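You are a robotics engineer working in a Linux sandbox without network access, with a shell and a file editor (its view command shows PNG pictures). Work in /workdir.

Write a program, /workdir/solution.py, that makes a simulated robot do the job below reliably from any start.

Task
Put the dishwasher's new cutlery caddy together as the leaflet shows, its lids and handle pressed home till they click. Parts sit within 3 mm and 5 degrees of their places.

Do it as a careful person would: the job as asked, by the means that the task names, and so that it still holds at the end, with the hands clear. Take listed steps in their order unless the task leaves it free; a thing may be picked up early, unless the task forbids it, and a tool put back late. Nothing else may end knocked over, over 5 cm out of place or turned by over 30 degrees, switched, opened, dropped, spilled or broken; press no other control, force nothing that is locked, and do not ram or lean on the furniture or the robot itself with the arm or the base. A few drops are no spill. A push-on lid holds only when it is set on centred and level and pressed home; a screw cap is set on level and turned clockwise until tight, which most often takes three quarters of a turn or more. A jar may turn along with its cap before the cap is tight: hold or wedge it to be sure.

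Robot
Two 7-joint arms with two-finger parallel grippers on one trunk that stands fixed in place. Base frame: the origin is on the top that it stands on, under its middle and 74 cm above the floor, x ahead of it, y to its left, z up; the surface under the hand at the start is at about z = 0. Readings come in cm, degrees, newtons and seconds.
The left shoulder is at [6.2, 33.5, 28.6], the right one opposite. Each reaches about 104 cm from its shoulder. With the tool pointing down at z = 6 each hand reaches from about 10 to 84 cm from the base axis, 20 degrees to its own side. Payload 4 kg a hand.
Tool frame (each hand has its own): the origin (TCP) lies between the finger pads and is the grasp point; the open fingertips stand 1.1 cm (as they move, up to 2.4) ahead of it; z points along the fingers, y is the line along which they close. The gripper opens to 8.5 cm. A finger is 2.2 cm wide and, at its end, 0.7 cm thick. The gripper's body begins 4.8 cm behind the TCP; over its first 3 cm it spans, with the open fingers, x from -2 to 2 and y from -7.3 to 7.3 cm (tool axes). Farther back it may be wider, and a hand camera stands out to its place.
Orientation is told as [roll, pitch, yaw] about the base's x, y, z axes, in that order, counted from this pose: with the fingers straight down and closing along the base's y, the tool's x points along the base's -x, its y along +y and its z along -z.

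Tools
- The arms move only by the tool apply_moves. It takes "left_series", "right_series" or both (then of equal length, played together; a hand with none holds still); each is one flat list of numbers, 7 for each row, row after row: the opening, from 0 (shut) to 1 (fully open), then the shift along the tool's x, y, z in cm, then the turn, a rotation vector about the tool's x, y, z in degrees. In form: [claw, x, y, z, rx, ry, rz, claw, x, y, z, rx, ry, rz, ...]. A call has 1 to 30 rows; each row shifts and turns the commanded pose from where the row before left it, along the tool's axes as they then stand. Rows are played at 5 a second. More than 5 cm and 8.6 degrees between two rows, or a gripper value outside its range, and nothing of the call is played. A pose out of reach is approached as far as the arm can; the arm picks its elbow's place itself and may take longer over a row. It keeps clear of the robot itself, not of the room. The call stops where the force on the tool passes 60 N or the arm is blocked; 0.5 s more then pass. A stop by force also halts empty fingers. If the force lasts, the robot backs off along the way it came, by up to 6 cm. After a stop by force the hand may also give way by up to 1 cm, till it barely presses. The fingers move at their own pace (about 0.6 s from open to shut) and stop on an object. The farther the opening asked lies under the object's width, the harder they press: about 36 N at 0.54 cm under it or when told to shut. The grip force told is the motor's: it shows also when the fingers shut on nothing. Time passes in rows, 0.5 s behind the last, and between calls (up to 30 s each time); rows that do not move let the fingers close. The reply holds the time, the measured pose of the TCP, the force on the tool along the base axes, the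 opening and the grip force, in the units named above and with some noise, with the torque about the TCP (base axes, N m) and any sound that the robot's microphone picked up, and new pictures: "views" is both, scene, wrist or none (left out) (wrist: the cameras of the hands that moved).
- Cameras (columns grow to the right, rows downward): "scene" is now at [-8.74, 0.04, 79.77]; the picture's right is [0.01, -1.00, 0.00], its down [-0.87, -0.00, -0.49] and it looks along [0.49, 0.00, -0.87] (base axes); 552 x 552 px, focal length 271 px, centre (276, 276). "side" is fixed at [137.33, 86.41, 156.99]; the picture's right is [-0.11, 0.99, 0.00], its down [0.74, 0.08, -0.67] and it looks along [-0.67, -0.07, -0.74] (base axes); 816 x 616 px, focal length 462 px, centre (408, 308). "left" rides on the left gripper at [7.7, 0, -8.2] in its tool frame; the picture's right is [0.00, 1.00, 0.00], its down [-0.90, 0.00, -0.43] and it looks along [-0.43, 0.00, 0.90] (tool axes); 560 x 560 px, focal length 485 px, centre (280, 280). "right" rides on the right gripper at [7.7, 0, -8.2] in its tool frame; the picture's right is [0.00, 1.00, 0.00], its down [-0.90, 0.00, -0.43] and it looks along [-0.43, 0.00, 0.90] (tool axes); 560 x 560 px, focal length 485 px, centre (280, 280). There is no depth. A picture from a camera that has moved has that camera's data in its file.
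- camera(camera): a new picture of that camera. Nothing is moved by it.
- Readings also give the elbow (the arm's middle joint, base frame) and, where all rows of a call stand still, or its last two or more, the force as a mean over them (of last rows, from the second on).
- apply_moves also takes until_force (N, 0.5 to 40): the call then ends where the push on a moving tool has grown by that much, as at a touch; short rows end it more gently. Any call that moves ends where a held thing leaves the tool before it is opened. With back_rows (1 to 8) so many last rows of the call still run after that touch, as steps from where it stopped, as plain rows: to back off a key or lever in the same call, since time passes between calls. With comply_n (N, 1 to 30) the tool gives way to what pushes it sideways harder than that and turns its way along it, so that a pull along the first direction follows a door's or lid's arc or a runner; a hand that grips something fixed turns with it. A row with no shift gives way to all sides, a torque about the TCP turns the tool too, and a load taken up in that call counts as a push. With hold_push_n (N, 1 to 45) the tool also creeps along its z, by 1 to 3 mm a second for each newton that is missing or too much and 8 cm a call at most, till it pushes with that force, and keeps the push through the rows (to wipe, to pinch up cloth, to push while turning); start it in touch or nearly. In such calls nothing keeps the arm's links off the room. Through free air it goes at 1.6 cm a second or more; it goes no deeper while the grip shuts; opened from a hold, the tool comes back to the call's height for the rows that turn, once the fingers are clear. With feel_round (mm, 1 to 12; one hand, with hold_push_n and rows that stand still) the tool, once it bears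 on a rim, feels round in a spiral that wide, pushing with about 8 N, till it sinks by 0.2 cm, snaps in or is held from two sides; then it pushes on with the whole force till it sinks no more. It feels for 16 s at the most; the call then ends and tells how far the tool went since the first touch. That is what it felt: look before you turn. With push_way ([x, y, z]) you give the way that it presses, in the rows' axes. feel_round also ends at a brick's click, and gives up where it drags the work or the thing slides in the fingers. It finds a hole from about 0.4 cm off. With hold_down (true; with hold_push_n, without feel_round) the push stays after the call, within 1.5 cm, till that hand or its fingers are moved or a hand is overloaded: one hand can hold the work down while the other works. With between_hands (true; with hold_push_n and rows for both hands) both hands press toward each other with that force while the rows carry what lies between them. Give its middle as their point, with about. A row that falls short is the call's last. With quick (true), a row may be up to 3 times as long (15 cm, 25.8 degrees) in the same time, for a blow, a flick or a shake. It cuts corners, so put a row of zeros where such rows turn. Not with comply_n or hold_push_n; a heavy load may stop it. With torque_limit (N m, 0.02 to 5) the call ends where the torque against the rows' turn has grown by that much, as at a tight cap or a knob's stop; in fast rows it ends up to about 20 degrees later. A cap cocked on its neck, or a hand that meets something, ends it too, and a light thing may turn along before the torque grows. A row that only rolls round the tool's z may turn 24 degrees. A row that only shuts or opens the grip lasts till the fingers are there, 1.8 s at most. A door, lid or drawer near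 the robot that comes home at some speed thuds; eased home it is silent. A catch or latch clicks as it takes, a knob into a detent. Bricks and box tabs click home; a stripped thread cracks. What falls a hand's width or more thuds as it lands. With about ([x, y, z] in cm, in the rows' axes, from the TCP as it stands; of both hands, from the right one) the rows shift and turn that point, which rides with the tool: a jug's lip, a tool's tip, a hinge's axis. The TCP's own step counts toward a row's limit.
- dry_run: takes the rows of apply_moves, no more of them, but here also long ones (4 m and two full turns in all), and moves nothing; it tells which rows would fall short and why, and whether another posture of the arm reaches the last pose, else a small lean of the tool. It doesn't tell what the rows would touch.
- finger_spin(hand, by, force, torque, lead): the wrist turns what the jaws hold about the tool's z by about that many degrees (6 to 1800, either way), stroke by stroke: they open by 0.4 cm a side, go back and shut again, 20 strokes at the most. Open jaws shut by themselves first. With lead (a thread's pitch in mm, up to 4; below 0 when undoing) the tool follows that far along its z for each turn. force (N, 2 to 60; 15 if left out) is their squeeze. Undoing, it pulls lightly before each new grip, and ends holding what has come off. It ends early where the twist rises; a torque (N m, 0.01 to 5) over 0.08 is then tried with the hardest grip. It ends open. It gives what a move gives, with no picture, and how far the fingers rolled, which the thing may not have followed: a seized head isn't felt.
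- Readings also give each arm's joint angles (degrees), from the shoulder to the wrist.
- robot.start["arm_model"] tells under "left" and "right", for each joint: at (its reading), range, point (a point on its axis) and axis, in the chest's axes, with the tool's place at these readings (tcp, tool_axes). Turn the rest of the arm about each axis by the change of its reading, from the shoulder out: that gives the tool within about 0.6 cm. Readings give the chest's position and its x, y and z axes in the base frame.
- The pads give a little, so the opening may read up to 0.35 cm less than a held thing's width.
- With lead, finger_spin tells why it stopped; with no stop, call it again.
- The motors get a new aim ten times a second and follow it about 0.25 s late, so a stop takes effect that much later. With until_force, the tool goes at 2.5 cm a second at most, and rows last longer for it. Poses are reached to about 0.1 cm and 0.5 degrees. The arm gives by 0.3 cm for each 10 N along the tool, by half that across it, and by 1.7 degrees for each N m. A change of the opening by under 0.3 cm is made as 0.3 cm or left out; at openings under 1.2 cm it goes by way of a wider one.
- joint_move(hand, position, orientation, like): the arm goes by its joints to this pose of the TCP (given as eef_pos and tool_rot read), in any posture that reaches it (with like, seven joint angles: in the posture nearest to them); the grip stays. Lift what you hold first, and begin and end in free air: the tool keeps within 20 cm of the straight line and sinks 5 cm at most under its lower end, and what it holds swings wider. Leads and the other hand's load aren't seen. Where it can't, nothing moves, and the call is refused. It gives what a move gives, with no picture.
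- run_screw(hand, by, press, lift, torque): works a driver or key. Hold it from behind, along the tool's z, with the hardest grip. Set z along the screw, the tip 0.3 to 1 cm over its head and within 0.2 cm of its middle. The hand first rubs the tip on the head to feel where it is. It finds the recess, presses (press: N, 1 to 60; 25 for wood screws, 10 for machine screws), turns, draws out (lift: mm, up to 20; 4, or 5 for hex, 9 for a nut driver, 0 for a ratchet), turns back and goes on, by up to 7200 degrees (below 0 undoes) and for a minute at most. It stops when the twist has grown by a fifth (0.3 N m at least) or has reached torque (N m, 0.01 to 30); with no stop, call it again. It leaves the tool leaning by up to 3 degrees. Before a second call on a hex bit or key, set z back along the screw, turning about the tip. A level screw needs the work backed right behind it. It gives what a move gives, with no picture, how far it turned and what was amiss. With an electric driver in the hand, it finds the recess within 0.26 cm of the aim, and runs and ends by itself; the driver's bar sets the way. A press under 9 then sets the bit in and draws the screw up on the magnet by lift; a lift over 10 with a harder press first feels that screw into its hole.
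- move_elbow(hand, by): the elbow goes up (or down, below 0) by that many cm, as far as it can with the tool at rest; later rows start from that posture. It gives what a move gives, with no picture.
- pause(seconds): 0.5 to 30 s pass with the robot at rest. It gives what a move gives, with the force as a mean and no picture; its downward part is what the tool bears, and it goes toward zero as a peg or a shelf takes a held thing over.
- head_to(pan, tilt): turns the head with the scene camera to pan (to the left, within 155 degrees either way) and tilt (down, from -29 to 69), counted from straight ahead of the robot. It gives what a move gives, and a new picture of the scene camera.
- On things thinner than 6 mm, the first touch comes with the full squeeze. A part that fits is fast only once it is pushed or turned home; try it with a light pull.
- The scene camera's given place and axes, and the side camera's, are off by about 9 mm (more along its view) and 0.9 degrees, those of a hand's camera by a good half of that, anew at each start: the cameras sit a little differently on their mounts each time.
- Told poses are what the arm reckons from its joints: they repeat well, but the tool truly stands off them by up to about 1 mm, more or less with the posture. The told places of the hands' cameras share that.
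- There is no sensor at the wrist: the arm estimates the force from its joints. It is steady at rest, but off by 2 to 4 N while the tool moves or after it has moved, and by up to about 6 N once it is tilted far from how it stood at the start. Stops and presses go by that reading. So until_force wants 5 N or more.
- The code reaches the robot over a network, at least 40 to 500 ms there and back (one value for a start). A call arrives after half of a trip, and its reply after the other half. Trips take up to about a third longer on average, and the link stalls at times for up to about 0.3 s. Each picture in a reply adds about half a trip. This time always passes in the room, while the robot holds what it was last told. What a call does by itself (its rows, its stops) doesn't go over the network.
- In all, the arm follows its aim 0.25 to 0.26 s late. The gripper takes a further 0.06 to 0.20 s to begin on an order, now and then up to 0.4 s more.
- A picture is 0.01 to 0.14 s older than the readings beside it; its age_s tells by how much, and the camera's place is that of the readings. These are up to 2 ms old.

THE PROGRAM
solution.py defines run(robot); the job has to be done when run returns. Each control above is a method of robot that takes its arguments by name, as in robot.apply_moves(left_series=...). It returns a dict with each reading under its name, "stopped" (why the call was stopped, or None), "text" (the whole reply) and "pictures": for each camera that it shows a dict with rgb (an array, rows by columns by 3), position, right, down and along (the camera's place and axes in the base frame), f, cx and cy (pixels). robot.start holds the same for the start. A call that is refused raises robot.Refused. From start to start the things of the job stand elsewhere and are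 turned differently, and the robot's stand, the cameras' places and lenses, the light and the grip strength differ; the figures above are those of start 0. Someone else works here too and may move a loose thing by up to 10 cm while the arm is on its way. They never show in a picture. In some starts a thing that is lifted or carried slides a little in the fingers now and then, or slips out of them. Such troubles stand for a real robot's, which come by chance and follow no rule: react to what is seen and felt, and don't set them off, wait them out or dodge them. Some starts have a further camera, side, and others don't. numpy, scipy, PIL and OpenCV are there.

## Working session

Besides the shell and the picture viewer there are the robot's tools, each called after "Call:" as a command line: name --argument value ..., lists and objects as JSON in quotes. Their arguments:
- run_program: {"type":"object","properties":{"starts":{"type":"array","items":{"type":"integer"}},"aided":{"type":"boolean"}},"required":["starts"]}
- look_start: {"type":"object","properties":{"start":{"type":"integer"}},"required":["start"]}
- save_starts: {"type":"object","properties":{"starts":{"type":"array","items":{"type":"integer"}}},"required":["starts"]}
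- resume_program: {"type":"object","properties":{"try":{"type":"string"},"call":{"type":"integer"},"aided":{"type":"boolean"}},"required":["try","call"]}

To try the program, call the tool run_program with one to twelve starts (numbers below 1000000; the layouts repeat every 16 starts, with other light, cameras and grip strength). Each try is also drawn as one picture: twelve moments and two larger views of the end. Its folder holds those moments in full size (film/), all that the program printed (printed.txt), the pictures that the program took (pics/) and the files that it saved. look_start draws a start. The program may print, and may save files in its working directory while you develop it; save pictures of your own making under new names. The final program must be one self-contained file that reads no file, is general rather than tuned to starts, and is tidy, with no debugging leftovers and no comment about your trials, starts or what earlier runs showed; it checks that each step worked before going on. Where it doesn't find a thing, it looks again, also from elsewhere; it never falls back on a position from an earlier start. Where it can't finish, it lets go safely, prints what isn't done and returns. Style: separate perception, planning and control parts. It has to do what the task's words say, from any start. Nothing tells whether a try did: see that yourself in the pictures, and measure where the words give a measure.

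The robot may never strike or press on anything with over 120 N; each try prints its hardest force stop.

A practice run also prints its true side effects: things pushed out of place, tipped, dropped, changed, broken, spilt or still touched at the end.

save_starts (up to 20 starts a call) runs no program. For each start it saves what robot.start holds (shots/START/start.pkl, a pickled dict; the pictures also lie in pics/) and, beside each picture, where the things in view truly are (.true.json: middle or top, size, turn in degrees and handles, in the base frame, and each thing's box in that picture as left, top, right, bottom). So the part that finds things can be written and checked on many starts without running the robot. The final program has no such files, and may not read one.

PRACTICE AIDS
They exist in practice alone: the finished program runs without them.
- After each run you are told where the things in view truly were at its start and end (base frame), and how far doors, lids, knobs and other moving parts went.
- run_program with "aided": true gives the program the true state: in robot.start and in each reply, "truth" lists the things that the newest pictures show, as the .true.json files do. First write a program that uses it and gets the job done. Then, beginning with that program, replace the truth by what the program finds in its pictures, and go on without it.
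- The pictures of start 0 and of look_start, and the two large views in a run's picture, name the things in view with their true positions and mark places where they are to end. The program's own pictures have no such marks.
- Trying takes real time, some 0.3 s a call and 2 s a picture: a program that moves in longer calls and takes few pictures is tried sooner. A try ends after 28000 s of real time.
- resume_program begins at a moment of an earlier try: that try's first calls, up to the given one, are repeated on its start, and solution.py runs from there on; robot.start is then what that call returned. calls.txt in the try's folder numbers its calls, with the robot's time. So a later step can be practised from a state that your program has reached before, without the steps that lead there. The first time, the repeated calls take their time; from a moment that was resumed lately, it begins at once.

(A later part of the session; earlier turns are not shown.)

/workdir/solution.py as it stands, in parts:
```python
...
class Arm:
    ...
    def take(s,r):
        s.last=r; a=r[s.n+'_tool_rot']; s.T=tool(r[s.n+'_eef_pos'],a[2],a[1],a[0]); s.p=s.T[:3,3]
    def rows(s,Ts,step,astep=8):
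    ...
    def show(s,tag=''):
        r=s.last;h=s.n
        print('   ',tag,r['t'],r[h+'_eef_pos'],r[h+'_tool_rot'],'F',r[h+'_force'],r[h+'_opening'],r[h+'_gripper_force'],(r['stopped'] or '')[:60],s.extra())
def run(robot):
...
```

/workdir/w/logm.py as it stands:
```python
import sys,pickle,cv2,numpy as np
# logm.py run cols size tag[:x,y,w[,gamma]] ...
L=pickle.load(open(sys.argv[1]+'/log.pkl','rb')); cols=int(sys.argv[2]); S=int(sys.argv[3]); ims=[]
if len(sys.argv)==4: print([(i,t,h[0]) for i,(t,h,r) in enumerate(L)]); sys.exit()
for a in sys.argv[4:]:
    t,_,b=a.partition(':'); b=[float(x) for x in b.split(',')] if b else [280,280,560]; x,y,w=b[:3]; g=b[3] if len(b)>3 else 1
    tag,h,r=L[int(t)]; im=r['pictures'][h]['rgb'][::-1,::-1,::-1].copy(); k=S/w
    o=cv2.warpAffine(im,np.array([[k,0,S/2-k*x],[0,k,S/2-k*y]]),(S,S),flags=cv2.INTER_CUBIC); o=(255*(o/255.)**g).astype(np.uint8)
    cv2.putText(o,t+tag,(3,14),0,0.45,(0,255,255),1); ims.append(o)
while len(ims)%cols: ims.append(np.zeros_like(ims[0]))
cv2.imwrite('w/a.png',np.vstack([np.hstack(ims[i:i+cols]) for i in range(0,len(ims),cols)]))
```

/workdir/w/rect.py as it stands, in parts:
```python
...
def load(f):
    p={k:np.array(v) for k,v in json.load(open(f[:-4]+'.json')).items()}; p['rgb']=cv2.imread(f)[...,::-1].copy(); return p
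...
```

```bash
cd /workdir; head -24 runs/008_start1/printed.txt
```

```text
arrive 8.1 [-0.3, 0.7, -0.2, -0.3, -0.1, -0.1] [42.0, 25.1, -8.3, 95.3, 4.4, 60.0, -50.9] [0.1, -0.9, -0.9]
still 9.4 [-0.2, 0.5, 0.3, -0.3, -0.1, 0.1] [41.9, 25.1, -8.4, 95.4, 4.4, 60.0, -50.6] [-0.1, -0.6, -0.8]
still 10.6 [-0.2, 0.5, 0.2, -0.3, -0.1, 0.1] [41.9, 25.1, -8.4, 95.4, 4.4, 60.0, -50.6] [0.0, -0.6, -0.9]
still 11.8 [-0.2, 0.5, 0.2, -0.3, -0.1, 0.1] [41.9, 25.1, -8.4, 95.4, 4.4, 60.0, -50.6] [0.0, -0.6, -0.9]
still 13.0 [-0.2, 0.5, 0.2, -0.3, -0.1, 0.1] [41.9, 25.1, -8.4, 95.4, 4.4, 60.0, -50.6] [0.0, -0.7, -1.0]
still15 17.0 [-0.2, 0.5, 0.2, -0.3, -0.1, 0.1] [41.9, 25.1, -8.4, 95.4, 4.4, 60.0, -50.6] [-0.1, -0.6, -0.9]
pause 23.0 [-0.2, 0.5, 0.2, -0.3, -0.1, 0.1] [41.9, 25.1, -8.4, 95.4, 4.4, 60.0, -50.6] [0.0, -0.7, -0.8]
x+.3 24.1 [-0.2, 0.5, 0.2, -0.3, -0.1, 0.1] [41.9, 25.1, -8.4, 95.4, 4.4, 60.0, -50.6] [0.1, -0.7, -0.9]
x+.3 25.3 [1.0, 0.3, 0.3, -0.3, -0.1, 0.1] [41.8, 25.1, -8.4, 95.3, 4.4, 60.0, -50.5] [0.1, -0.7, -1.0]
x+.3 26.7 [0.9, 0.3, 0.3, -0.3, -0.1, 0.1] [41.8, 25.1, -8.4, 95.3, 4.4, 60.0, -50.5] [0.2, -0.7, -1.0]
x+.3 27.9 [0.9, 0.3, 0.3, -0.3, -0.1, 0.1] [41.8, 25.1, -8.4, 95.3, 4.4, 60.0, -50.5] [0.2, -0.6, -1.0]
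x+.3 29.1 [1.9, 0.2, 0.2, -0.3, -0.1, 0.1] [41.8, 25.2, -8.4, 95.2, 4.4, 60.0, -50.4] [-0.4, 0.1, -1.1]
x+.3 30.4 [1.9, 0.2, 0.1, -0.3, -0.1, 0.1] [41.8, 25.2, -8.4, 95.2, 4.4, 60.0, -50.4] [-0.4, 0.1, -1.0]
x+.3 31.6 [1.9, 0.3, 0.1, -0.3, -0.1, 0.1] [41.8, 25.2, -8.4, 95.2, 4.4, 60.0, -50.4] [-0.4, 0.1, -1.1]
x+.3 32.9 [1.9, 0.3, 0.1, -0.3, -0.1, 0.1] [41.8, 25.2, -8.4, 95.2, 4.4, 60.0, -50.4] [-0.4, 0.1, -1.1]
x-.3 34.1 [1.9, 0.3, 0.1, -0.3, -0.1, 0.1] [41.8, 25.2, -8.4, 95.2, 4.4, 60.0, -50.4] [-0.5, 0.1, -1.0]
x-.3 35.3 [1.9, 0.3, 0.1, -0.3, -0.1, 0.1] [41.8, 25.2, -8.4, 95.2, 4.4, 60.0, -50.4] [-0.5, 0.0, -1.0]
x-.3 36.6 [1.9, 0.3, 0.1, -0.3, -0.1, 0.1] [41.8, 25.2, -8.4, 95.2, 4.4, 60.0, -50.4] [-0.5, 0.0, -1.0]
x-.3 37.8 [1.0, 0.5, -0.1, -0.3, -0.1, 0.1] [41.9, 25.1, -8.4, 95.3, 4.4, 60.0, -50.5] [0.2, 0.2, -1.3]
y+.3 39.1 [1.1, 0.4, 0.0, -0.3, -0.1, 0.1] [41.8, 25.1, -8.4, 95.3, 4.4, 60.0, -50.5] [0.1, 0.1, -1.3]
y+.3 40.3 [1.1, 0.4, 0.0, -0.3, -0.1, 0.1] [41.8, 25.1, -8.4, 95.3, 4.4, 60.0, -50.5] [0.2, 0.1, -1.3]
y+.3 41.6 [0.9, -0.6, 0.1, -0.3, -0.1, 0.1] [41.7, 25.0, -8.4, 95.5, 4.4, 59.9, -50.4] [0.0, -0.5, -1.0]
y+.3 42.8 [0.9, -0.6, 0.0, -0.3, -0.1, 0.1] [41.8, 25.1, -8.4, 95.5, 4.4, 59.9, -50.4] [0.0, -0.5, -1.0]
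y+.3 44.1 [0.9, -0.6, 0.0, -0.3, -0.1, 0.1] [41.8, 25.1, -8.4, 95.5, 4.4, 59.9, -50.4] [0.0, -0.6, -1.0]
```

```bash
cd /workdir; df -h . | tail -1
mkdir -p src; cat > src/a_geometry.py <<'E'
"""Puts the cutlery caddy together in the order of its leaflet.

The long divider, the three cross dividers, the four blue lids, the two orange lids and the handle
are found in pictures, measured again in the fingers, set in by touch and checked.
Lengths are in cm, angles in degrees and forces in newtons; poses are 4 x 4 matrices in the base frame.
"""
import itertools
from dataclasses import dataclass, field

import cv2
import numpy as np
from scipy import ndimage
from scipy.optimize import least_squares
from scipy.spatial.transform import Rotation


# ----------------------------------------------------------------------------------------------
# Geometry
# ----------------------------------------------------------------------------------------------

def frame(shift=(0, 0, 0), turn=(0, 0, 0)):
    """The pose with this origin and this rotation vector."""
    pose = np.eye(4)
    pose[:3, :3] = cv2.Rodrigues(np.radians(np.array(turn, float)))[0]
    pose[:3, 3] = shift
    return pose


def inverse(pose):
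    back = np.eye(4)
    back[:3, :3] = pose[:3, :3].T
    back[:3, 3] = -pose[:3, :3].T @ pose[:3, 3]
    return back


def place(pose, points):
    return np.asarray(points, float) @ pose[:3, :3].T + pose[:3, 3]


def shifted(pose, x=0.0, y=0.0, z=0.0):
    """The pose moved along the base axes."""
    return frame((x, y, z)) @ pose


def at_height(pose, z):
    return shifted(pose, z=z - pose[2, 3])


def turn_between(first, second):
    """The rotation vector from one pose to the other, in the first one's axes."""
    return Rotation.from_matrix(first[:3, :3].T @ second[:3, :3]).as_rotvec(degrees=True)


def distance(first, second):
    return float(np.linalg.norm(first[:3, 3] - second[:3, 3]))


def heading(pose):
    return float(np.degrees(np.arctan2(pose[1, 0], pose[0, 0])))


def tilt(pose):
    return float(np.degrees(np.arccos(np.clip(pose[2, 2], -1, 1))))


def wrapped(angle, period=360.0):
    return (angle + period / 2) % period - period / 2


def level(pose):
    """The upright pose with the same origin and heading."""
    return frame(pose[:3, 3], (0, 0, heading(pose)))


@dataclass
class Box:
    pose: np.ndarray
    half: np.ndarray

    @staticmethod
    def spanning(xs, ys, zs):
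        ends = np.array([xs, ys, zs], float)
        return Box(frame(ends.mean(1)), np.ptp(ends, axis=1) / 2)

    def moved(self, pose):
        return Box(pose @ self.pose, self.half)

    def grown(self, margin):
        return Box(self.pose, self.half + margin)

    def gaps(self, points):
        """The distance of each point from the box, below zero inside it."""
        beyond = np.abs(place(inverse(self.pose), points)) - self.half
        return np.linalg.norm(np.maximum(beyond, 0), axis=-1) + np.minimum(beyond.max(-1), 0)

    def hides(self, eye, points):
        """Whether the box stands between the eye and each point."""
        back = inverse(self.pose)
        start = place(back, eye)
        ray = place(back, points) - start
        ray[np.abs(ray) < 1e-9] = 1e-9
        one, other = (-self.half - start) / ray, (self.half - start) / ray
        enters, leaves = np.minimum(one, other).max(-1), np.maximum(one, other).min(-1)
        return (enters < leaves) & (leaves > 0) & (enters < 0.998)

    def surface(self, spacing):
        """Points spread over the faces."""
        axes = [np.linspace(-h, h, int(np.ceil(2 * h / spacing)) + 1) for h in self.half]
        grid = np.stack(np.meshgrid(*axes), -1).reshape(-1, 3)
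        return place(self.pose, grid[(np.abs(grid) > self.half - 1e-6).any(1)])
E
cat > src/b_models.py <<'E'


# ----------------------------------------------------------------------------------------------
# The parts and the hand
# ----------------------------------------------------------------------------------------------

UP = np.array([0.0, 0.0, 1.0])


class Outline:
    """Points on a part's edges, each with its edge's direction and the face that it borders."""

    def __init__(self):
        self.rows = np.zeros((0, 13))

    def edge(self, start, end, inward, normal=UP, spacing=0.4, rim_only=False):
        """Adds an edge; with rim_only it counts only where it is part of the silhouette."""
        start, end = np.array(start, float), np.array(end, float)
        length = np.linalg.norm(end - start)
        count = max(1, round(length / spacing))
        points = start + np.outer((np.arange(count) + 0.5) / count, end - start)
        rest = np.concatenate([(end - start) / length, inward, normal, [rim_only]])
        self.rows = np.vstack([self.rows, np.hstack([points, np.tile(rest, (count, 1))])])

    def rectangle(self, xs, ys, z, spacing=0.4, hole=False):
        """Adds the border of a level face, or of a hole in one."""
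        for end, way in ((0, 1), (1, -1)):
            way = -way if hole else way
            self.edge((xs[end], ys[0], z), (xs[end], ys[1], z), (way, 0, 0), spacing=spacing)
            self.edge((xs[0], ys[end], z), (xs[1], ys[end], z), (0, way, 0), spacing=spacing)

    def silhouette(self, box, along, spacing=0.5):
        """Adds those edges of a box that run along one of its axes."""
        axes = np.eye(3)
        for face, side in itertools.permutations({0, 1, 2} - {along}):
            for s, t in itertools.product((1, -1), repeat=2):
                middle = box.pose[:3, 3] + (s * axes[face] + t * axes[side]) * box.half
                reach = axes[along] * box.half
                self.edge(middle - reach, middle + reach, -t * axes[side], s * axes[face], spacing, True)


@dataclass
class Shape:
    """A kind of part. Its frame lies in the middle of its top face, with z up."""
    name: str
    colour: tuple               # weights of red, green and blue that make it stand out
    outline: Outline
    solids: list                # boxes that it fills
    screens: list = field(default_factory=list)     # boxes that hide its own edges


SHELL_HEIGHT = 9.5
DIVIDER_HEIGHT = 9.1
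DIVIDER_HALF = 0.2
CELL_PITCH = 5.9
SLOT_HALF = 0.26
LID_HALF = (2.85, 2.9)
LID_DEPTH = 0.8
TAB = Box.spanning((-1.5, 1.5), (-0.25, 0.25), (0, 1.5))
HANDLE_HEIGHT = 10.2


def shell_shape():
    outline = Outline()
    outline.rectangle((-5.6, 5.6), (-11.6, 11.6), 0, hole=True)
    for s in (1, -1):
        outline.edge((5.9 * s, -11.9, 0), (5.9 * s, 11.9, 0), (-s, 0, 0))
        outline.edge((-1.12, 13.35 * s, 0), (1.12, 13.35 * s, 0), (0, -s, 0), spacing=0.25)
        outline.rectangle((-0.92, 0.92), sorted((12.12 * s, 13.15 * s)), 0, spacing=0.3, hole=True)
        for t in (1, -1):
            outline.edge((1.2 * t, 11.9 * s, 0), (5.9 * t, 11.9 * s, 0), (0, -s, 0))
            outline.edge((1.12 * t, 12.0 * s, 0), (1.12 * t, 13.35 * s, 0), (-t, 0, 0), spacing=0.25)
    solids = [Box.spanning((-5.9, 5.9), (-11.9, 11.9), (-SHELL_HEIGHT, 0)),
              Box.spanning((-1.12, 1.12), (-13.35, 13.35), (-3, 0))]
    return Shape("shell", (0, 0, 1), outline, solids)


def divider_shape(name, half_length, slots):
    """A plate that runs along x, with slots in its top edge at the given places."""
    outline = Outline()
    ends = [-half_length] + [s + d for s in slots for d in (-SLOT_HALF, SLOT_HALF)] + [half_length]
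    for xs in zip(ends[::2], ends[1::2]):
        for s in (1, -1):
            outline.edge((xs[0], DIVIDER_HALF * s, 0), (xs[1], DIVIDER_HALF * s, 0), (0, -s, 0), spacing=0.3)
        for x, s in zip(xs, (1, -1)):
            outline.edge((x, -0.1, 0), (x, 0.1, 0), (s, 0, 0), spacing=0.05)
    plate = Box.spanning((-half_length, half_length), (-DIVIDER_HALF, DIVIDER_HALF), (-DIVIDER_HEIGHT, 0))
    outline.silhouette(plate, along=2)
    return Shape(name, (0, 0, 1), outline, [plate])


def lid_shape(name, colour, holes, pitch, width):
    """A square grid with a tab on top that runs along x."""
    outline = Outline()
    outline.rectangle((-LID_HALF[0], LID_HALF[0]), (-LID_HALF[1], LID_HALF[1]), 0, spacing=0.2)
    for i, j in itertools.product(np.arange(holes) - (holes - 1) / 2, repeat=2):
        xs, ys = (k * p + np.array([-w, w]) / 2 for k, p, w in zip((i, j), pitch, width))
        outline.rectangle(xs, ys, 0, hole=True)
    plate = Box.spanning((-LID_HALF[0], LID_HALF[0]), (-LID_HALF[1], LID_HALF[1]), (-LID_DEPTH, 0))
    return Shape(name, colour, outline, [plate, TAB], [TAB.grown(0.05)])


def handle_shape():
    """A bar that runs along x, with a leg at each end."""
    outline = Outline()
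    bar = Box.spanning((-13.05, 13.05), (-0.8, 0.8), (-1.2, 0))
    legs = [Box.spanning((12.3 * s, 13.0 * s), (-0.75, 0.75), (-HANDLE_HEIGHT, -1.2)) for s in (1, -1)]
    outline.silhouette(bar, along=0, spacing=0.4)
    outline.silhouette(bar, along=1, spacing=0.15)
    for leg in legs:
        outline.silhouette(leg, along=2, spacing=0.4)
    return Shape("handle", (-1.2, 0, 0.5), outline, [bar] + legs, [bar.grown(-0.05)])


SHELL = shell_shape()
LONG_DIVIDER = divider_shape("long divider", 11.5, (-CELL_PITCH, 0, CELL_PITCH))
CROSS_DIVIDER = divider_shape("cross divider", 5.5, ())
BLUE_LID = lid_shape("blue lid", (-0.6, 0, 1), 3, (1.64, 1.67), (1.39, 1.42))
ORANGE_LID = lid_shape("orange lid", (1, -0.6, -0.4), 7, (0.71, 0.725), (0.42, 0.43))
HANDLE = handle_shape()

FINGER_REACH = 2.4
CAMERA_IN_TOOL = frame((7.7, 0, -8.2), (0, -25.4, 0)) @ frame(turn=(0, 0, 90))


def finger_boxes(opening):
    """The fingers and their links, in the tool's frame."""
    tip = FINGER_REACH - 1.3 * (opening / 8.5) ** 2
    inner = opening / 2
    knuckle = 6.4 + 0.9 * min(1.0, opening / 5)
    boxes = []
    for s in (1, -1):
        boxes.append(Box.spanning((-1.1, 1.1), (inner * s, (inner + 0.75) * s), (tip - 0.7, tip)))
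        boxes.append(Box.spanning((-1.1, 1.1), (inner * s, (inner + 1.4) * s), (tip - 4.2, tip - 0.7)))
        for share, (near, far) in zip((0.25, 0.55, 0.85, 1), ((4.2, 5.4), (5.4, 6.6), (6.6, 7.8), (7.8, 11))):
            outer = inner + 2.2 + share * (knuckle - inner - 2.2)
            boxes.append(Box.spanning((-2, 2), (inner * (1 - share) * s, outer * s), (tip - far, tip - near)))
    return boxes


def hand_boxes(opening):
    """All of the hand with its camera and wrist, in the tool's frame."""
    return finger_boxes(opening) + [
        Box.spanning((-3.8, 3.8), (-3.8, 3.8), (-24, -8.6)),
        Box.spanning((3.8, 10.2), (-1.4, 1.4), (-12.5, -8.0)),
        Box.spanning((3.8, 8.2), (-4.6, 4.6), (-17.5, -13.8))]
E
cat > src/c_perception.py <<'E'


# ----------------------------------------------------------------------------------------------
# Perception: measuring in pictures
# ----------------------------------------------------------------------------------------------

class View:
    """A picture, where it was taken from and the boxes known to stand in the way."""

    def __init__(self, picture, mount=np.eye(4), screens=()):
        self.rgb = picture["rgb"].astype(np.float32)
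        self.focal = float(picture["f"])
        self.centre = np.array([picture["cx"], picture["cy"]], float) - 0.5
        self.told = frame(picture["position"])
        axes = np.column_stack([picture["right"], picture["down"], picture["along"]])
        self.told[:3, :3] = Rotation.from_matrix(axes).as_matrix()
        self.pose = self.told @ mount
        self.screens = list(screens)
        self._channels = {}

    def channel(self, colour):
        if colour not in self._channels:
            self._channels[colour] = self.rgb @ np.array(colour, np.float32)
        return self._channels[colour]

    def pixels(self, points, pose=None):
        seen = place(inverse(self.pose if pose is None else pose), points)
        return self.centre + self.focal * seen[..., :2] / np.maximum(seen[..., 2:], 0.1)

    def on_plane(self, pixels, height):
        """Where the rays through these pixels meet a level plane."""
        flat = (np.asarray(pixels, float) - self.centre) / self.focal
        rays = np.concatenate([flat, np.ones_like(flat[..., :1])], -1) @ self.pose[:3, :3].T
        return self.pose[:3, 3] + rays * (height - self.pose[2, 3]) / np.minimum(rays[..., 2:], -0.05)

    def shows(self, points, screens=(), border=3):
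        """Whether each point is in the picture and not hidden."""
        pixels = self.pixels(points)
        shown = ((pixels > border) & (pixels < np.array(self.rgb.shape[1::-1]) - 1 - border)).all(-1)
        for box in [*self.screens, *screens]:
            shown &= ~box.hides(self.pose[:3, 3], points)
        return shown

    def sample(self, image, pixels):
        pixels = pixels.astype(np.float32)
        return cv2.remap(image, pixels[..., 0], pixels[..., 1], cv2.INTER_LINEAR, borderMode=cv2.BORDER_REPLICATE)


@dataclass
class Sighting:
    """A fitted pose, the share of the visible outline that lies on edges, and how much was visible."""
    pose: np.ndarray
    support: float
    points: int


def visible_outline(view, shape, pose, screens):
    """The outline points that a view shows: in the part's frame, as pixels, and their inward normals."""
    rows = shape.outline.rows
    to_eye = place(inverse(pose), view.pose[:3, 3]) - rows[:, :3]
    to_eye /= np.linalg.norm(to_eye, axis=1, keepdims=True)
    facing = (to_eye * rows[:, 9:12]).sum(1) > 0.02
    rows = rows[facing & ((rows[:, 12] == 0) | ((to_eye * rows[:, 6:9]).sum(1) > 0))]
    rows = rows[view.shows(place(pose, rows[:, :3]), [*screens, *(box.moved(pose) for box in shape.screens)])]
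    pixels, ahead, inside = (view.pixels(place(pose, rows[:, :3] + step))
                             for step in (0, 0.01 * rows[:, 3:6], 0.01 * rows[:, 6:9]))
    normals = (ahead - pixels) @ [[0, 1], [-1, 0]]
    normals /= np.linalg.norm(normals, axis=1, keepdims=True) + 1e-12
    normals *= np.sign(((inside - pixels) * normals).sum(1, keepdims=True))
    return rows[:, :3], pixels, normals


def find_edges(view, colour, pixels, normals, reach):
    """The offset along each normal to the best rising edge within reach, and how clear that edge is."""
    if not len(pixels):
        return np.zeros(0), np.zeros(0)
    step, pad = 0.25, 10
    offsets = np.arange(-round(reach / step) - pad, round(reach / step) + pad + 1) * step
    line = pixels[:, None] + offsets[None, :, None] * normals[:, None]
    along = (normals @ [[0, 1], [-1, 0]])[:, None]
    profile = np.mean([view.sample(view.channel(colour), line + k * along) for k in (-1.5, -0.5, 0.5, 1.5)], 0)
    slope = ndimage.gaussian_filter1d(profile, 0.7 / step, axis=1, order=1) / step
    before, middle, after = (slope[:, pad + k:slope.shape[1] - pad + k] for k in (-1, 0, 1))
    offsets = offsets[pad:-pad]
    merit = np.where((middle >= before) & (middle > after), middle, 0) * np.exp(-(offsets / reach) ** 2)
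    best = np.arange(len(pixels)), merit.argmax(1)
    bend = np.minimum(before[best] - 2 * middle[best] + after[best], -1e-6)
    offset = offsets[best[1]] + step * np.clip((before[best] - after[best]) / (2 * bend), -1, 1)
    strength = np.where(merit[best] > 0, middle[best], 0)
    return offset, strength ** 2 / (strength ** 2 + 3.0 ** 2)


def fit_pose(shape, views, guess, spread, screens=(), reach=6.0, start=None):
    """Fits a part's outline to the edges in some views.

    spread tells how far the pose may lie from the guess, along and about the part's own axes.
    """
    spread = np.append(spread, 0.3)
    state = np.zeros(7)     # shift, turn, and the pixels by which the part's colour bleeds outward
    if start is not None:
        state[:6] = np.concatenate([place(inverse(guess), start[:3, 3]), turn_between(guess, start)])
    nudges = np.diag([1e-3] * 3 + [1e-2] * 3 + [1e-2])

    def pose_of(values):
        return guess @ frame(values[:3], values[3:6])

    def matches(radius):
        found = []
        for view in views:
            points, pixels, normals = visible_outline(view, shape, pose_of(state), screens)
            offset, clarity = find_edges(view, shape.colour, pixels, normals, radius)
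            found.append((view, points, pixels + offset[:, None] * normals, normals, clarity))
        return found

    def misses(values, found):
        pose = pose_of(values)
        return np.concatenate([((view.pixels(place(pose, points)) - edges) * normals).sum(1) - values[6]
                               for view, points, edges, normals, _ in found])

    for radius in np.geomspace(reach, 1.75, max(2, round(2.2 * np.log2(reach)))):
        found = matches(radius)
        clarity = np.concatenate([match[4] for match in found])
        scale = max(0.45, radius / 4)
        for _ in range(4):
            miss = misses(state, found)
            slopes = np.column_stack([(misses(state + n, found) - miss) / n.sum() for n in nudges])
            weight = clarity / (1 + (miss / scale) ** 2) / (2.0 * scale) ** 2
            state -= np.linalg.solve(slopes.T @ (weight[:, None] * slopes) + np.diag(spread ** -2.0),
                                     slopes.T @ (weight * miss) + state / spread ** 2)
    found = matches(2.5)
    agree = np.concatenate([match[4] for match in found]) * np.exp(-(misses(state, found) / 1.2) ** 2)
    return Sighting(pose_of(state), float(agree.sum() / max(len(agree), 12)), len(agree))


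def scan_plane(view, shape, height, middle, radius, headings, cell=0.12, count=1, screens=()):
    """The likeliest upright poses of a part whose top face lies at this height, best first."""
    rows = shape.outline.rows
    rows = rows[(rows[:, 11] > 0.5) & (np.abs(rows[:, 2]) < 0.01)]
    size = int(np.linalg.norm(rows[:, :2], axis=1).max() / cell) + 2
    ticks = np.arange(-int(radius / cell) - size, int(radius / cell) + size + 1) * cell
    plane = np.stack([*np.meshgrid(middle[0] + ticks, middle[1] + ticks, indexing="ij"),
                      np.full((len(ticks),) * 2, height)], -1)
    blur = max(0.3, 0.4 * cell * view.focal / np.linalg.norm(view.pose[:3, 3] - [*middle[:2], height]))
    flat = view.sample(cv2.GaussianBlur(view.channel(shape.colour), (0, 0), blur), view.pixels(plane))
    slope = np.stack([ndimage.gaussian_filter(flat, 0.8, order=order) for order in ((1, 0), (0, 1))], -1)
    slope /= np.linalg.norm(slope, axis=-1, keepdims=True) + 6.0
    slope[~view.shows(plane, screens, border=1)] = 0
    best = np.full((len(ticks) - 2 * size,) * 2, -1.0)
    turned = np.zeros_like(best)
    for angle in headings:
        turn = frame(turn=(0, 0, angle))[:2, :2]
        spots = np.round(rows[:, :2] @ turn.T / cell).astype(int) + size
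        stencil = np.zeros((2 * size + 1, 2 * size + 1, 2), np.float32)
        np.add.at(stencil, tuple(spots.T), rows[:, 6:8] @ turn.T / len(rows))
        score = cv2.matchTemplate(slope, stencil, cv2.TM_CCORR)
        turned[score > best] = angle
        best = np.maximum(best, score)
    peaks = np.argwhere(best == ndimage.maximum_filter(best, int(2.0 / cell)))
    peaks = sorted(peaks, key=lambda peak: -best[tuple(peak)])[:count]
    return [frame(plane[i + size, j + size], (0, 0, turned[i, j])) for i, j in peaks]


def calibrate_camera(views, shell_poses):
    """How a hand camera sits on its mount, and the shell's pose, from the shell as seen from several sides."""
    corners = np.array([(x, y, 0) for x in (-5.9, 5.9) for y in (-11.9, 0, 11.9)])
    seen = [view.pixels(place(pose, corners)) for view, pose in zip(views, shell_poses)]
    guess = level(shell_poses[0])
    spread = np.array([0.4] * 3 + [0.5] * 3 + [3, 3, 3, 0.05, 0.05, 3] + [0.03] * 3 * len(views))

    def misses(values):
        mount, shell = frame(values[:3], values[3:6]), guess @ frame(values[6:9], values[9:12])
        errors = [view.pixels(place(shell, corners), shifted(view.told, *sag) @ mount) - pixels
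                  for view, pixels, sag in zip(views, seen, values[12:].reshape(-1, 3))]
        return np.concatenate([np.ravel(errors) / 0.15, values / spread])

    result = least_squares(misses, np.zeros(len(spread)), x_scale=spread)
    values = result.x
    misfit = float(np.sqrt(np.mean(result.fun ** 2)))
    return frame(values[:3], values[3:6]), level(guess @ frame(values[6:9], values[9:12])), misfit
E
cat > w/dev.py <<'E'
import glob,pickle,json,sys,time
import numpy as np, cv2
np.set_printoptions(precision=3,suppress=True,linewidth=170)
exec(''.join(open(f).read() for f in sorted(glob.glob('/workdir/src/[a-y]_*.py'))))
def toolpose(r,h):
    T=frame(r[h+'_eef_pos']); T[:3,:3]=Rotation.from_euler('xyz',r[h+'_tool_rot'],degrees=True).as_matrix()@np.diag([-1.,1,-1]); return T
def mkview(r,h,mount=np.eye(4)):
    T=toolpose(r,h); return View(r['pictures'][h],mount,[b.grown(.15).moved(T) for b in finger_boxes(r[h+'_opening'])])
def vec(T): return np.r_[T[:3,3],Rotation.from_matrix(T[:3,:3]).as_rotvec(degrees=True)]
def draw(view,items,screens=(),zoom=None,size=500,label=''):
    im=view.rgb.astype(np.uint8)[...,::-1]
    al=[visible_outline(view,s,p,screens) for s,p in items]
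    px=np.vstack([a[1] for a in al]) if al else np.zeros((0,2))
    H=im.shape[0]
    if zoom is None and len(px): lo,hi=px.min(0),px.max(0); c=(lo+hi)/2; w=max((hi-lo).max()*1.15,60)
    elif zoom is None or zoom=='all': c=np.array(im.shape[1::-1])/2; w=im.shape[1]
    else: c=np.array(zoom[:2]); w=zoom[2]
    k=size/w*(-1 if H==560 else 1); M=np.array([[k,0,size/2-k*c[0]],[0,k,size/2-k*c[1]]])
    o=cv2.warpAffine(np.ascontiguousarray(im),M,(size,size),flags=cv2.INTER_CUBIC)
    for (s,p),(pts,pix,n) in zip(items,al):
        off,cl=find_edges(view,s.colour,pix,n,2.5)
        for q,e,c_ in zip(pix,off,cl):
            q=q@M[:,:2].T+M[:,2]; cv2.circle(o,tuple(np.round(q*16).astype(int)),16,(0,255,0) if abs(e)<1 and c_>.4 else (255,0,255),-1,cv2.LINE_AA,4)
    cv2.putText(o,label,(3,14),0,0.45,(0,255,255),1)
    return o
def sheet(ims,cols,out='/workdir/w/a.png'):
    ims=list(ims)
    while len(ims)%cols: ims.append(np.zeros_like(ims[0]))
    cv2.imwrite(out,np.vstack([np.hstack(ims[i:i+cols]) for i in range(0,len(ims),cols)]))
E
cat > w/t1.py <<'E'
exec(open('/workdir/w/dev.py').read())
L=pickle.load(open('runs/007_start1/log.pkl','rb')); M={}
for h,idx in (('left',range(6)),('right',range(10,16))):
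    vs=[];ps=[]
    for i in idx:
        r=L[i][2]; v=mkview(r,h); t0=time.time()
        g=scan_plane(v,SHELL,10.3,(36,0),4,np.arange(-9,9.1,1.5),cell=.15)[0]; t1=time.time()
        s=fit_pose(SHELL,[v],g,[1,1,1,1,1,2])
        print(i,vec(inverse(toolpose(r,h))@v.told@inverse(CAMERA_IN_TOOL)),vec(s.pose),round(s.support,2),s.points,round(t1-t0,2),round(time.time()-t1,2)); vs.append(v);ps.append(s.pose)
    m,S,e=calibrate_camera(vs,ps); print(vec(m),vec(S),e); M[h]=m
    for sub in ([0,1,3,5],[1,2,5],[0,2,4]):
        m2,S2,e=calibrate_camera([vs[i] for i in sub],[ps[i] for i in sub]); print('  sub',vec(m2),vec(S2),round(e,2))
    for i in idx:
        s=fit_pose(SHELL,[mkview(L[i][2],h,m)],S,[1,1,1,.05,.05,2]); print('   ',vec(s.pose),round(s.support,2))
pickle.dump(M,open('w/mounts1.pkl','wb'))
E
python3 w/t1.py
```

```text
/dev/vda        252G  1.6G   80G   2% /
0 [-0.059 -0.068 -0.038  0.084 -0.027  0.014] [36.779  0.173  9.872 -0.501 -0.396 -0.017] 0.98 384 0.21 0.05
1 [-0.083 -0.068 -0.032  0.061 -0.082  0.015] [36.856  0.266 10.296 -0.304 -0.285 -0.218] 0.92 414 0.24 0.03
2 [ 0.069 -0.065 -0.008  0.011 -0.062 -0.052] [35.825  0.567  9.902  0.206 -0.238 -0.029] 0.98 414 0.14 0.03
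3 [ 0.001 -0.064 -0.02  -0.025 -0.031 -0.015] [35.827  0.711 10.316  0.224 -0.205 -0.197] 0.98 414 0.14 0.03
4 [ 0.069  0.055 -0.004 -0.073 -0.139 -0.089] [35.431 -0.413  9.907  0.249  0.397 -0.064] 0.97 391 0.14 0.03
5 [ 0.047  0.049 -0.052 -0.036 -0.063 -0.013] [35.304 -0.381 10.216  0.272  0.218 -0.191] 0.98 408 0.14 0.03
[-0.455 -0.529 -0.453  0.272  0.338 -0.045] [36.104 -0.119 10.333  0.     0.     0.013] 0.4633907202086361
  sub [-0.49  -0.54  -0.445  0.257  0.416 -0.188] [36.102 -0.112 10.316  0.     0.     0.175] 0.42
  sub [-0.43  -0.563 -0.419  0.231  0.318  0.06 ] [36.1   -0.125 10.307  0.     0.    -0.099] 0.36
  sub [-0.471 -0.5   -0.005  0.333  0.346 -0.022] [36.107 -0.119  9.893  0.     0.    -0.012] 0.49
    [36.106 -0.113 10.317 -0.012 -0.003  0.033] 0.98
    [36.107 -0.15  10.34  -0.011  0.003  0.027] 0.92
    [36.099 -0.117 10.346 -0.005  0.003  0.021] 0.98
    [36.098 -0.099 10.295 -0.02   0.003  0.033] 0.98
    [36.106 -0.145 10.356 -0.005  0.005 -0.017] 0.97
    [36.106 -0.108 10.333 -0.001 -0.011 -0.008] 0.98
10 [-0.101 -0.123  0.066  0.021 -0.092 -0.015] [34.671  1.232 10.783  0.2   -1.094  5.147] 0.97 414 0.12 0.03
11 [-0.051 -0.107  0.076  0.016 -0.016 -0.048] [35.206  1.555 10.123  0.944  0.954  6.   ] 0.6 414 0.12 0.03
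12 [-0.123  0.015  0.037  0.053 -0.199  0.036] [34.449 -0.104 10.793 -1.21  -0.277  5.129] 0.97 414 0.12 0.03
13 [-0.094  0.028  0.083 -0.021 -0.125 -0.054] [34.566 -0.829 10.809  1.896 -0.522  5.664] 0.55 414 0.12 0.03
14 [-0.04   0.119  0.063 -0.043 -0.096 -0.081] [33.074  0.111 10.9   -0.414  1.346  5.134] 0.97 345 0.12 0.03
15 [ 0.022  0.101  0.053 -0.036 -0.125 -0.044] [32.245  0.506  9.973  0.69  -0.736  4.44 ] 0.6 403 0.12 0.03
[-0.299 -1.125 -1.387 -0.726 -0.6    0.09 ] [33.809  0.811 11.657  0.     0.     5.087] 8.028345536225988
  sub [-0.183 -1.366 -1.747 -1.299 -0.673  0.409] [33.838  0.97  11.73   0.     0.     4.817] 7.25
  sub [-0.452 -1.283 -0.726 -0.365 -0.396  0.152] [33.724  1.126 10.62   0.     0.     4.99 ] 7.48
  sub [-0.378 -0.19   0.024  1.175 -0.361 -0.013] [33.874  0.677 10.792  0.     0.     5.143] 0.5
    [33.949  0.583 12.131 -0.03  -0.029  5.047] 0.88
    [33.506  0.819 11.914  0.    -0.016  5.264] 0.4
    [33.857  0.515 12.194 -0.051  0.011  4.961] 0.8
    [33.874  1.17  11.751 -0.026  0.005  4.976] 0.62
    [33.809  0.751 12.364  0.005  0.032  5.048] 0.85
    [34.021  0.685 12.123  0.     0.015  5.081] 0.42
```

```bash
cd /workdir; sed -i 's/(0, -25.4, 0)/(0, -25.5, 0)/' src/b_models.py; cat >> w/dev.py <<'E'
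def mkview(r,h,mount=np.eye(4)):
    p=dict(r['pictures'][h]); R=np.column_stack([p['right'],p['down'],p['along']])@CAMERA_IN_TOOL[:3,:3].T
    p['position']=np.array(r[h+'_eef_pos'])+R@CAMERA_IN_TOOL[:3,3]
    T=toolpose(r,h); return View(p,mount,[b.grown(.15).moved(T) for b in finger_boxes(r[h+'_opening'])])
E
cat > w/t1.py <<'E'
exec(open('/workdir/w/dev.py').read())
L=pickle.load(open('runs/007_start1/log.pkl','rb')); M={}
for h,idx,c,y in (('left',range(6),(36,0),0),('right',range(10,16),(34,1),5)):
    vs=[];ps=[]
    for i in idx:
        r=L[i][2]; v=mkview(r,h)
        ss=[fit_pose(SHELL,[v],scan_plane(v,SHELL,10.3+dz,c,3,y+np.arange(-3,3.1,1.),cell=.15)[0],[1,1,1,1,1,2],reach=4) for dz in (-1,-.5,0,.5,1)]
        s=max(ss,key=lambda s:s.support)
        print(i,vec(s.pose),[round(s.support,2) for s in ss],s.points); vs.append(v);ps.append(s.pose)
    m,S,e=calibrate_camera(vs,ps); print(vec(m),vec(S),e); M[h]=m
    for i in idx:
        s=fit_pose(SHELL,[mkview(L[i][2],h,m)],S,[1,1,1,.05,.05,2],reach=3); print('   ',vec(s.pose),round(s.support,2))
pickle.dump(M,open('w/mounts1.pkl','wb'))
E
python3 w/t1.py
```

```text
0 [36.728  0.242  9.869 -0.503 -0.395 -0.017] [0.98, 0.98, 0.98, 0.98, 0.5] 384
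1 [36.778  0.321 10.272 -0.304 -0.285 -0.218] [0.6, 0.53, 0.92, 0.72, 0.62] 414
2 [35.761  0.645  9.872  0.206 -0.238 -0.029] [0.66, 0.98, 0.98, 0.98, 0.49] 414
3 [35.762  0.727 10.313  0.224 -0.204 -0.197] [0.64, 0.98, 0.98, 0.98, 0.5] 414
4 [35.351 -0.357  9.879  0.254  0.392 -0.064] [0.62, 0.97, 0.97, 0.97, 0.48] 387
5 [35.243 -0.332 10.178  0.276  0.216 -0.192] [0.66, 0.98, 0.98, 0.8, 0.76] 408
[-0.46  -0.547 -0.385  0.272  0.341 -0.047] [36.04  -0.063 10.243  0.     0.     0.015] 0.4485155511257483
    [36.037 -0.048 10.245 -0.012 -0.002  0.035] 0.98
    [36.049 -0.095 10.248 -0.011  0.003  0.029] 0.92
    [36.038 -0.057 10.247 -0.005  0.003  0.023] 0.98
    [36.038 -0.059 10.225 -0.02   0.003  0.036] 0.98
    [36.044 -0.085 10.261 -0.006  0.005 -0.016] 0.97
    [36.032 -0.056 10.225 -0.001 -0.011 -0.006] 0.98
10 [34.627  1.355 10.892  0.199 -1.094  5.147] [0.55, 0.53, 0.97, 0.97, 0.97] 414
11 [34.323  1.29  11.172  0.146 -1.101  5.347] [0.54, 0.61, 0.59, 0.98, 0.98] 414
12 [34.434 -0.026 10.884 -1.21  -0.277  5.129] [0.56, 0.55, 0.97, 0.97, 0.97] 414
13 [34.394  0.443 11.226 -1.178 -0.456  5.372] [0.47, 0.6, 0.57, 0.64, 0.94] 414
14 [33.065  0.229 10.981 -0.405  1.342  5.134] [0.53, 0.54, 0.97, 0.97, 0.97] 345
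15 [33.373  0.212 11.231 -0.472  1.08   5.306] [0.52, 0.62, 0.59, 0.92, 0.92] 374
[-0.401 -0.226  0.552  1.099 -0.336 -0.338] [33.838  0.772 10.345  0.     0.     5.465] 0.47742812588100597
    [33.831  0.767 10.357 -0.007 -0.001  5.48 ] 0.97
    [33.836  0.785 10.322 -0.013  0.018  5.488] 0.98
    [33.853  0.738 10.34  -0.011 -0.     5.45 ] 0.97
    [33.827  0.764 10.341 -0.027 -0.008  5.454] 0.94
    [33.842  0.783 10.368 -0.008  0.009  5.464] 0.97
    [33.84   0.77  10.34  -0.008 -0.005  5.435] 0.93
```

```bash
cd /workdir; cat >> w/dev.py <<'E'
def profile_edges(view,colour,pose,a,b,side,thr=.25):
    """edges along the line a->b (part frame), averaged over +-side"""
    a,b,side=map(lambda x:np.array(x,float),(a,b,side)); n=int(np.linalg.norm(b-a)/.004); t=np.linspace(0,1,n)
    P=a+t[None,:,None]*(b-a)+np.linspace(-1,1,9)[:,None,None]*side
    pr=view.sample(view.channel(colour),view.pixels(place(pose,P))).mean(0); g=ndimage.gaussian_filter1d(pr,6,order=1)
    k=[i for i in range(1,n-1) if abs(g[i])>thr*abs(g).max() and abs(g[i])>=abs(g[i-1]) and abs(g[i])>abs(g[i+1])]
    ax=np.argmax(abs(b-a)); return ' '.join(f"{(a+t[i]*(b-a))[ax]:.3f}{'^' if g[i]>0 else 'v'}" for i in k)
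def rectview(view,pose,eu,ev,ur,vr,size=500,gam=1,grid=.5):
    k=size/(ur[1]-ur[0]); u,v=np.meshgrid(ur[0]+np.arange(size)/k,vr[1]-np.arange(int((vr[1]-vr[0])*k))/k)
    q=view.pixels(place(pose,u[...,None]*np.array(eu)+v[...,None]*np.array(ev))).astype(np.float32)
    im=cv2.remap(view.rgb,q[...,0],q[...,1],cv2.INTER_CUBIC).clip(0,255); im=(255*(im/255)**gam).astype(np.uint8)[...,::-1].copy(); ov=im.copy()
    for a in np.arange(np.ceil(ur[0]/grid)*grid,ur[1],grid):
        x=int(round((a-ur[0])*k)); cv2.line(ov,(x,0),(x,9999),(0,255,255),1); [cv2.putText(i,f'{a:g}',(x+2,12),0,.35,(255,255,0),1) for i in (im,ov)]
    for a in np.arange(np.ceil(vr[0]/grid)*grid,vr[1],grid):
        y=int(round((vr[1]-a)*k)); cv2.line(ov,(0,y),(9999,y),(0,255,255),1); [cv2.putText(i,f'{a:g}',(2,y-2),0,.35,(255,255,0),1) for i in (im,ov)]
    return cv2.addWeighted(im,.75,ov,.25,0)
E
cat > w/t2.py <<'E'
exec(open('/workdir/w/dev.py').read())
L=pickle.load(open('runs/007_start1/log.pkl','rb')); M=pickle.load(open('w/mounts1.pkl','rb'))
V=[mkview(r,h,M[h]) for t,h,r in L]; ims=[]
g=scan_plane(V[6],BLUE_LID,1.6,(32,34.5),2,np.arange(-9,10,3.))[0]; s=fit_pose(BLUE_LID,V[6:8],g,[1,1,1,.1,.1,5]); print(vec(s.pose),s.support); B=s.pose
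print('blue x',profile_edges(V[6],BLUE_LID.colour,B,(-3.3,1.7,0),(3.3,1.7,0),(0,.4,0)));print('blue y',profile_edges(V[6],BLUE_LID.colour,B,(2,-3.3,0),(2,3.3,0),(.2,0,0)))
g=scan_plane(V[8],ORANGE_LID,1.6,(23.6,6.6),2,37+np.arange(-9,10,3.))[0]; s=fit_pose(ORANGE_LID,V[8:9],g,[1,1,1,.1,.1,5]); print(vec(s.pose),s.support)
print('or x',profile_edges(V[8],ORANGE_LID.colour,s.pose,(-3.3,1.45,0),(3.3,1.45,0),(0,.1,0)));print('or y',profile_edges(V[8],ORANGE_LID.colour,s.pose,(2.13,-3.3,0),(2.13,3.3,0),(.1,0,0)))
ims.append(rectview(V[7],B@frame((0,-.25,0)),(1,0,0),(0,0,1),(-3.2,3.2),(-4.4,2),gam=.7))
ims.append(rectview(V[7],B@frame((0,-2.7,0)),(1,0,0),(0,0,1),(-3.2,3.2),(-4.4,2),gam=.5))
g=scan_plane(V[20],LONG_DIVIDER,9.9,(38,-28),2,90+np.arange(-2,2.1,1))[0]; s=fit_pose(LONG_DIVIDER,V[19:23],g,[1,1,1,3,.1,5]); print(vec(s.pose),s.support,tilt(s.pose))
for i in (19,20): print('long x',profile_edges(V[i],(0,0,1),s.pose,(-12,0,0),(12,0,0),(0,.1,0),.3),' y',profile_edges(V[i],(0,0,1),s.pose,(3,-1,0),(3,1,0),(1,0,0),.3))
g=scan_plane(V[21],BLUE_LID,11,(45,-26),2,[0])[0]; s=fit_pose(HANDLE,V[21:24],frame((45,-26,11),(0,0,90)),[1,1,1,3,.1,5]); print(vec(s.pose),s.support,tilt(s.pose)); H=s.pose
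for i in (21,23): print('handle x',profile_edges(V[i],HANDLE.colour,H@frame((0,0,-.15)),(-14,0,0),(14,0,0),(0,.3,0),.4) if i==21 else '',' y',profile_edges(V[i],HANDLE.colour,H@frame((0,0,-.15)),(5,-2,0),(5,2,0),(.5,0,0),.3))
Hh=toolpose(L[26][2],'right')@inverse(toolpose(L[24][2],'right'))@H
ims.append(rectview(V[26],Hh@frame((13,0,0)),(0,1,0),(0,0,1),(-5.5,5.5),(-10.6,.4),gam=.45,grid=1))
ims.append(rectview(V[27],Hh@frame((0,.7,0)),(1,0,0),(0,0,1),(5,16),(-10.6,.4),gam=.45,grid=1))
S=fit_pose(SHELL,V[10:16],frame((33.838,.772,10.345),(0,0,5.465)),[1,1,1,.05,.05,2],reach=3).pose
ims.append(rectview(V[17],S@frame((-5.15,0,0)),(0,1,0),(0,0,1),(-2.5,2.5),(-4.5,.5),gam=.7))
ims.append(rectview(V[18],S,(1,0,0),(0,1,0),(-1.75,1.75),(-14,-10.5),gam=.7))
sheet([cv2.resize(i,(500,500)) for i in ims],3)
E
python3 w/t2.py
```

```text
[32.04  34.506  1.609 -0.056 -0.013 -0.01 ] 0.9033120664296487
blue x -2.843^ -2.319v -0.961^ -0.689v 0.677^ 0.945v 2.319^ 2.839v
blue y -2.892^ -2.379v -0.981^ -0.709v 0.693^ 0.965v 2.359^ 2.879v
[23.581  6.574  1.509  0.001  0.003 37.461] 0.9118990375652184
or x -2.867^ -2.315v -1.910^ -1.610v -1.205^ -0.905v -0.501^ -0.208v 0.204^ 0.501v 0.909^ 1.201v 1.618^ 1.902v 2.331^ 2.859v
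or y -2.912^ -2.379v -1.942^ -1.658v -1.221^ -0.941v -0.493^ -0.228v 0.220^ 0.501v 0.937^ 1.217v 1.650^ 1.942v 2.375^ 2.916v
[ 37.687 -28.033   9.91   -1.2    -1.115  90.063] 0.8835850572543537 1.4747893096201674
long x -6.107v -5.611^ -0.206v 0.290^ 5.691v 6.179^  y -0.226^ 0.218v
long x -11.496^ -6.151v -5.679^ -0.262v 0.246^ 5.639v 6.127^ 11.480v  y -0.283^ 0.263v
[ 45.    -26.027  10.64    0.008   0.055  90.099] 0.8702483314754349 0.04978898764725302
handle x -13.112^ 13.116v  y -0.791^ 0.599^ 0.791v
handle x   y -1.147^ -0.819^ 0.807v
```

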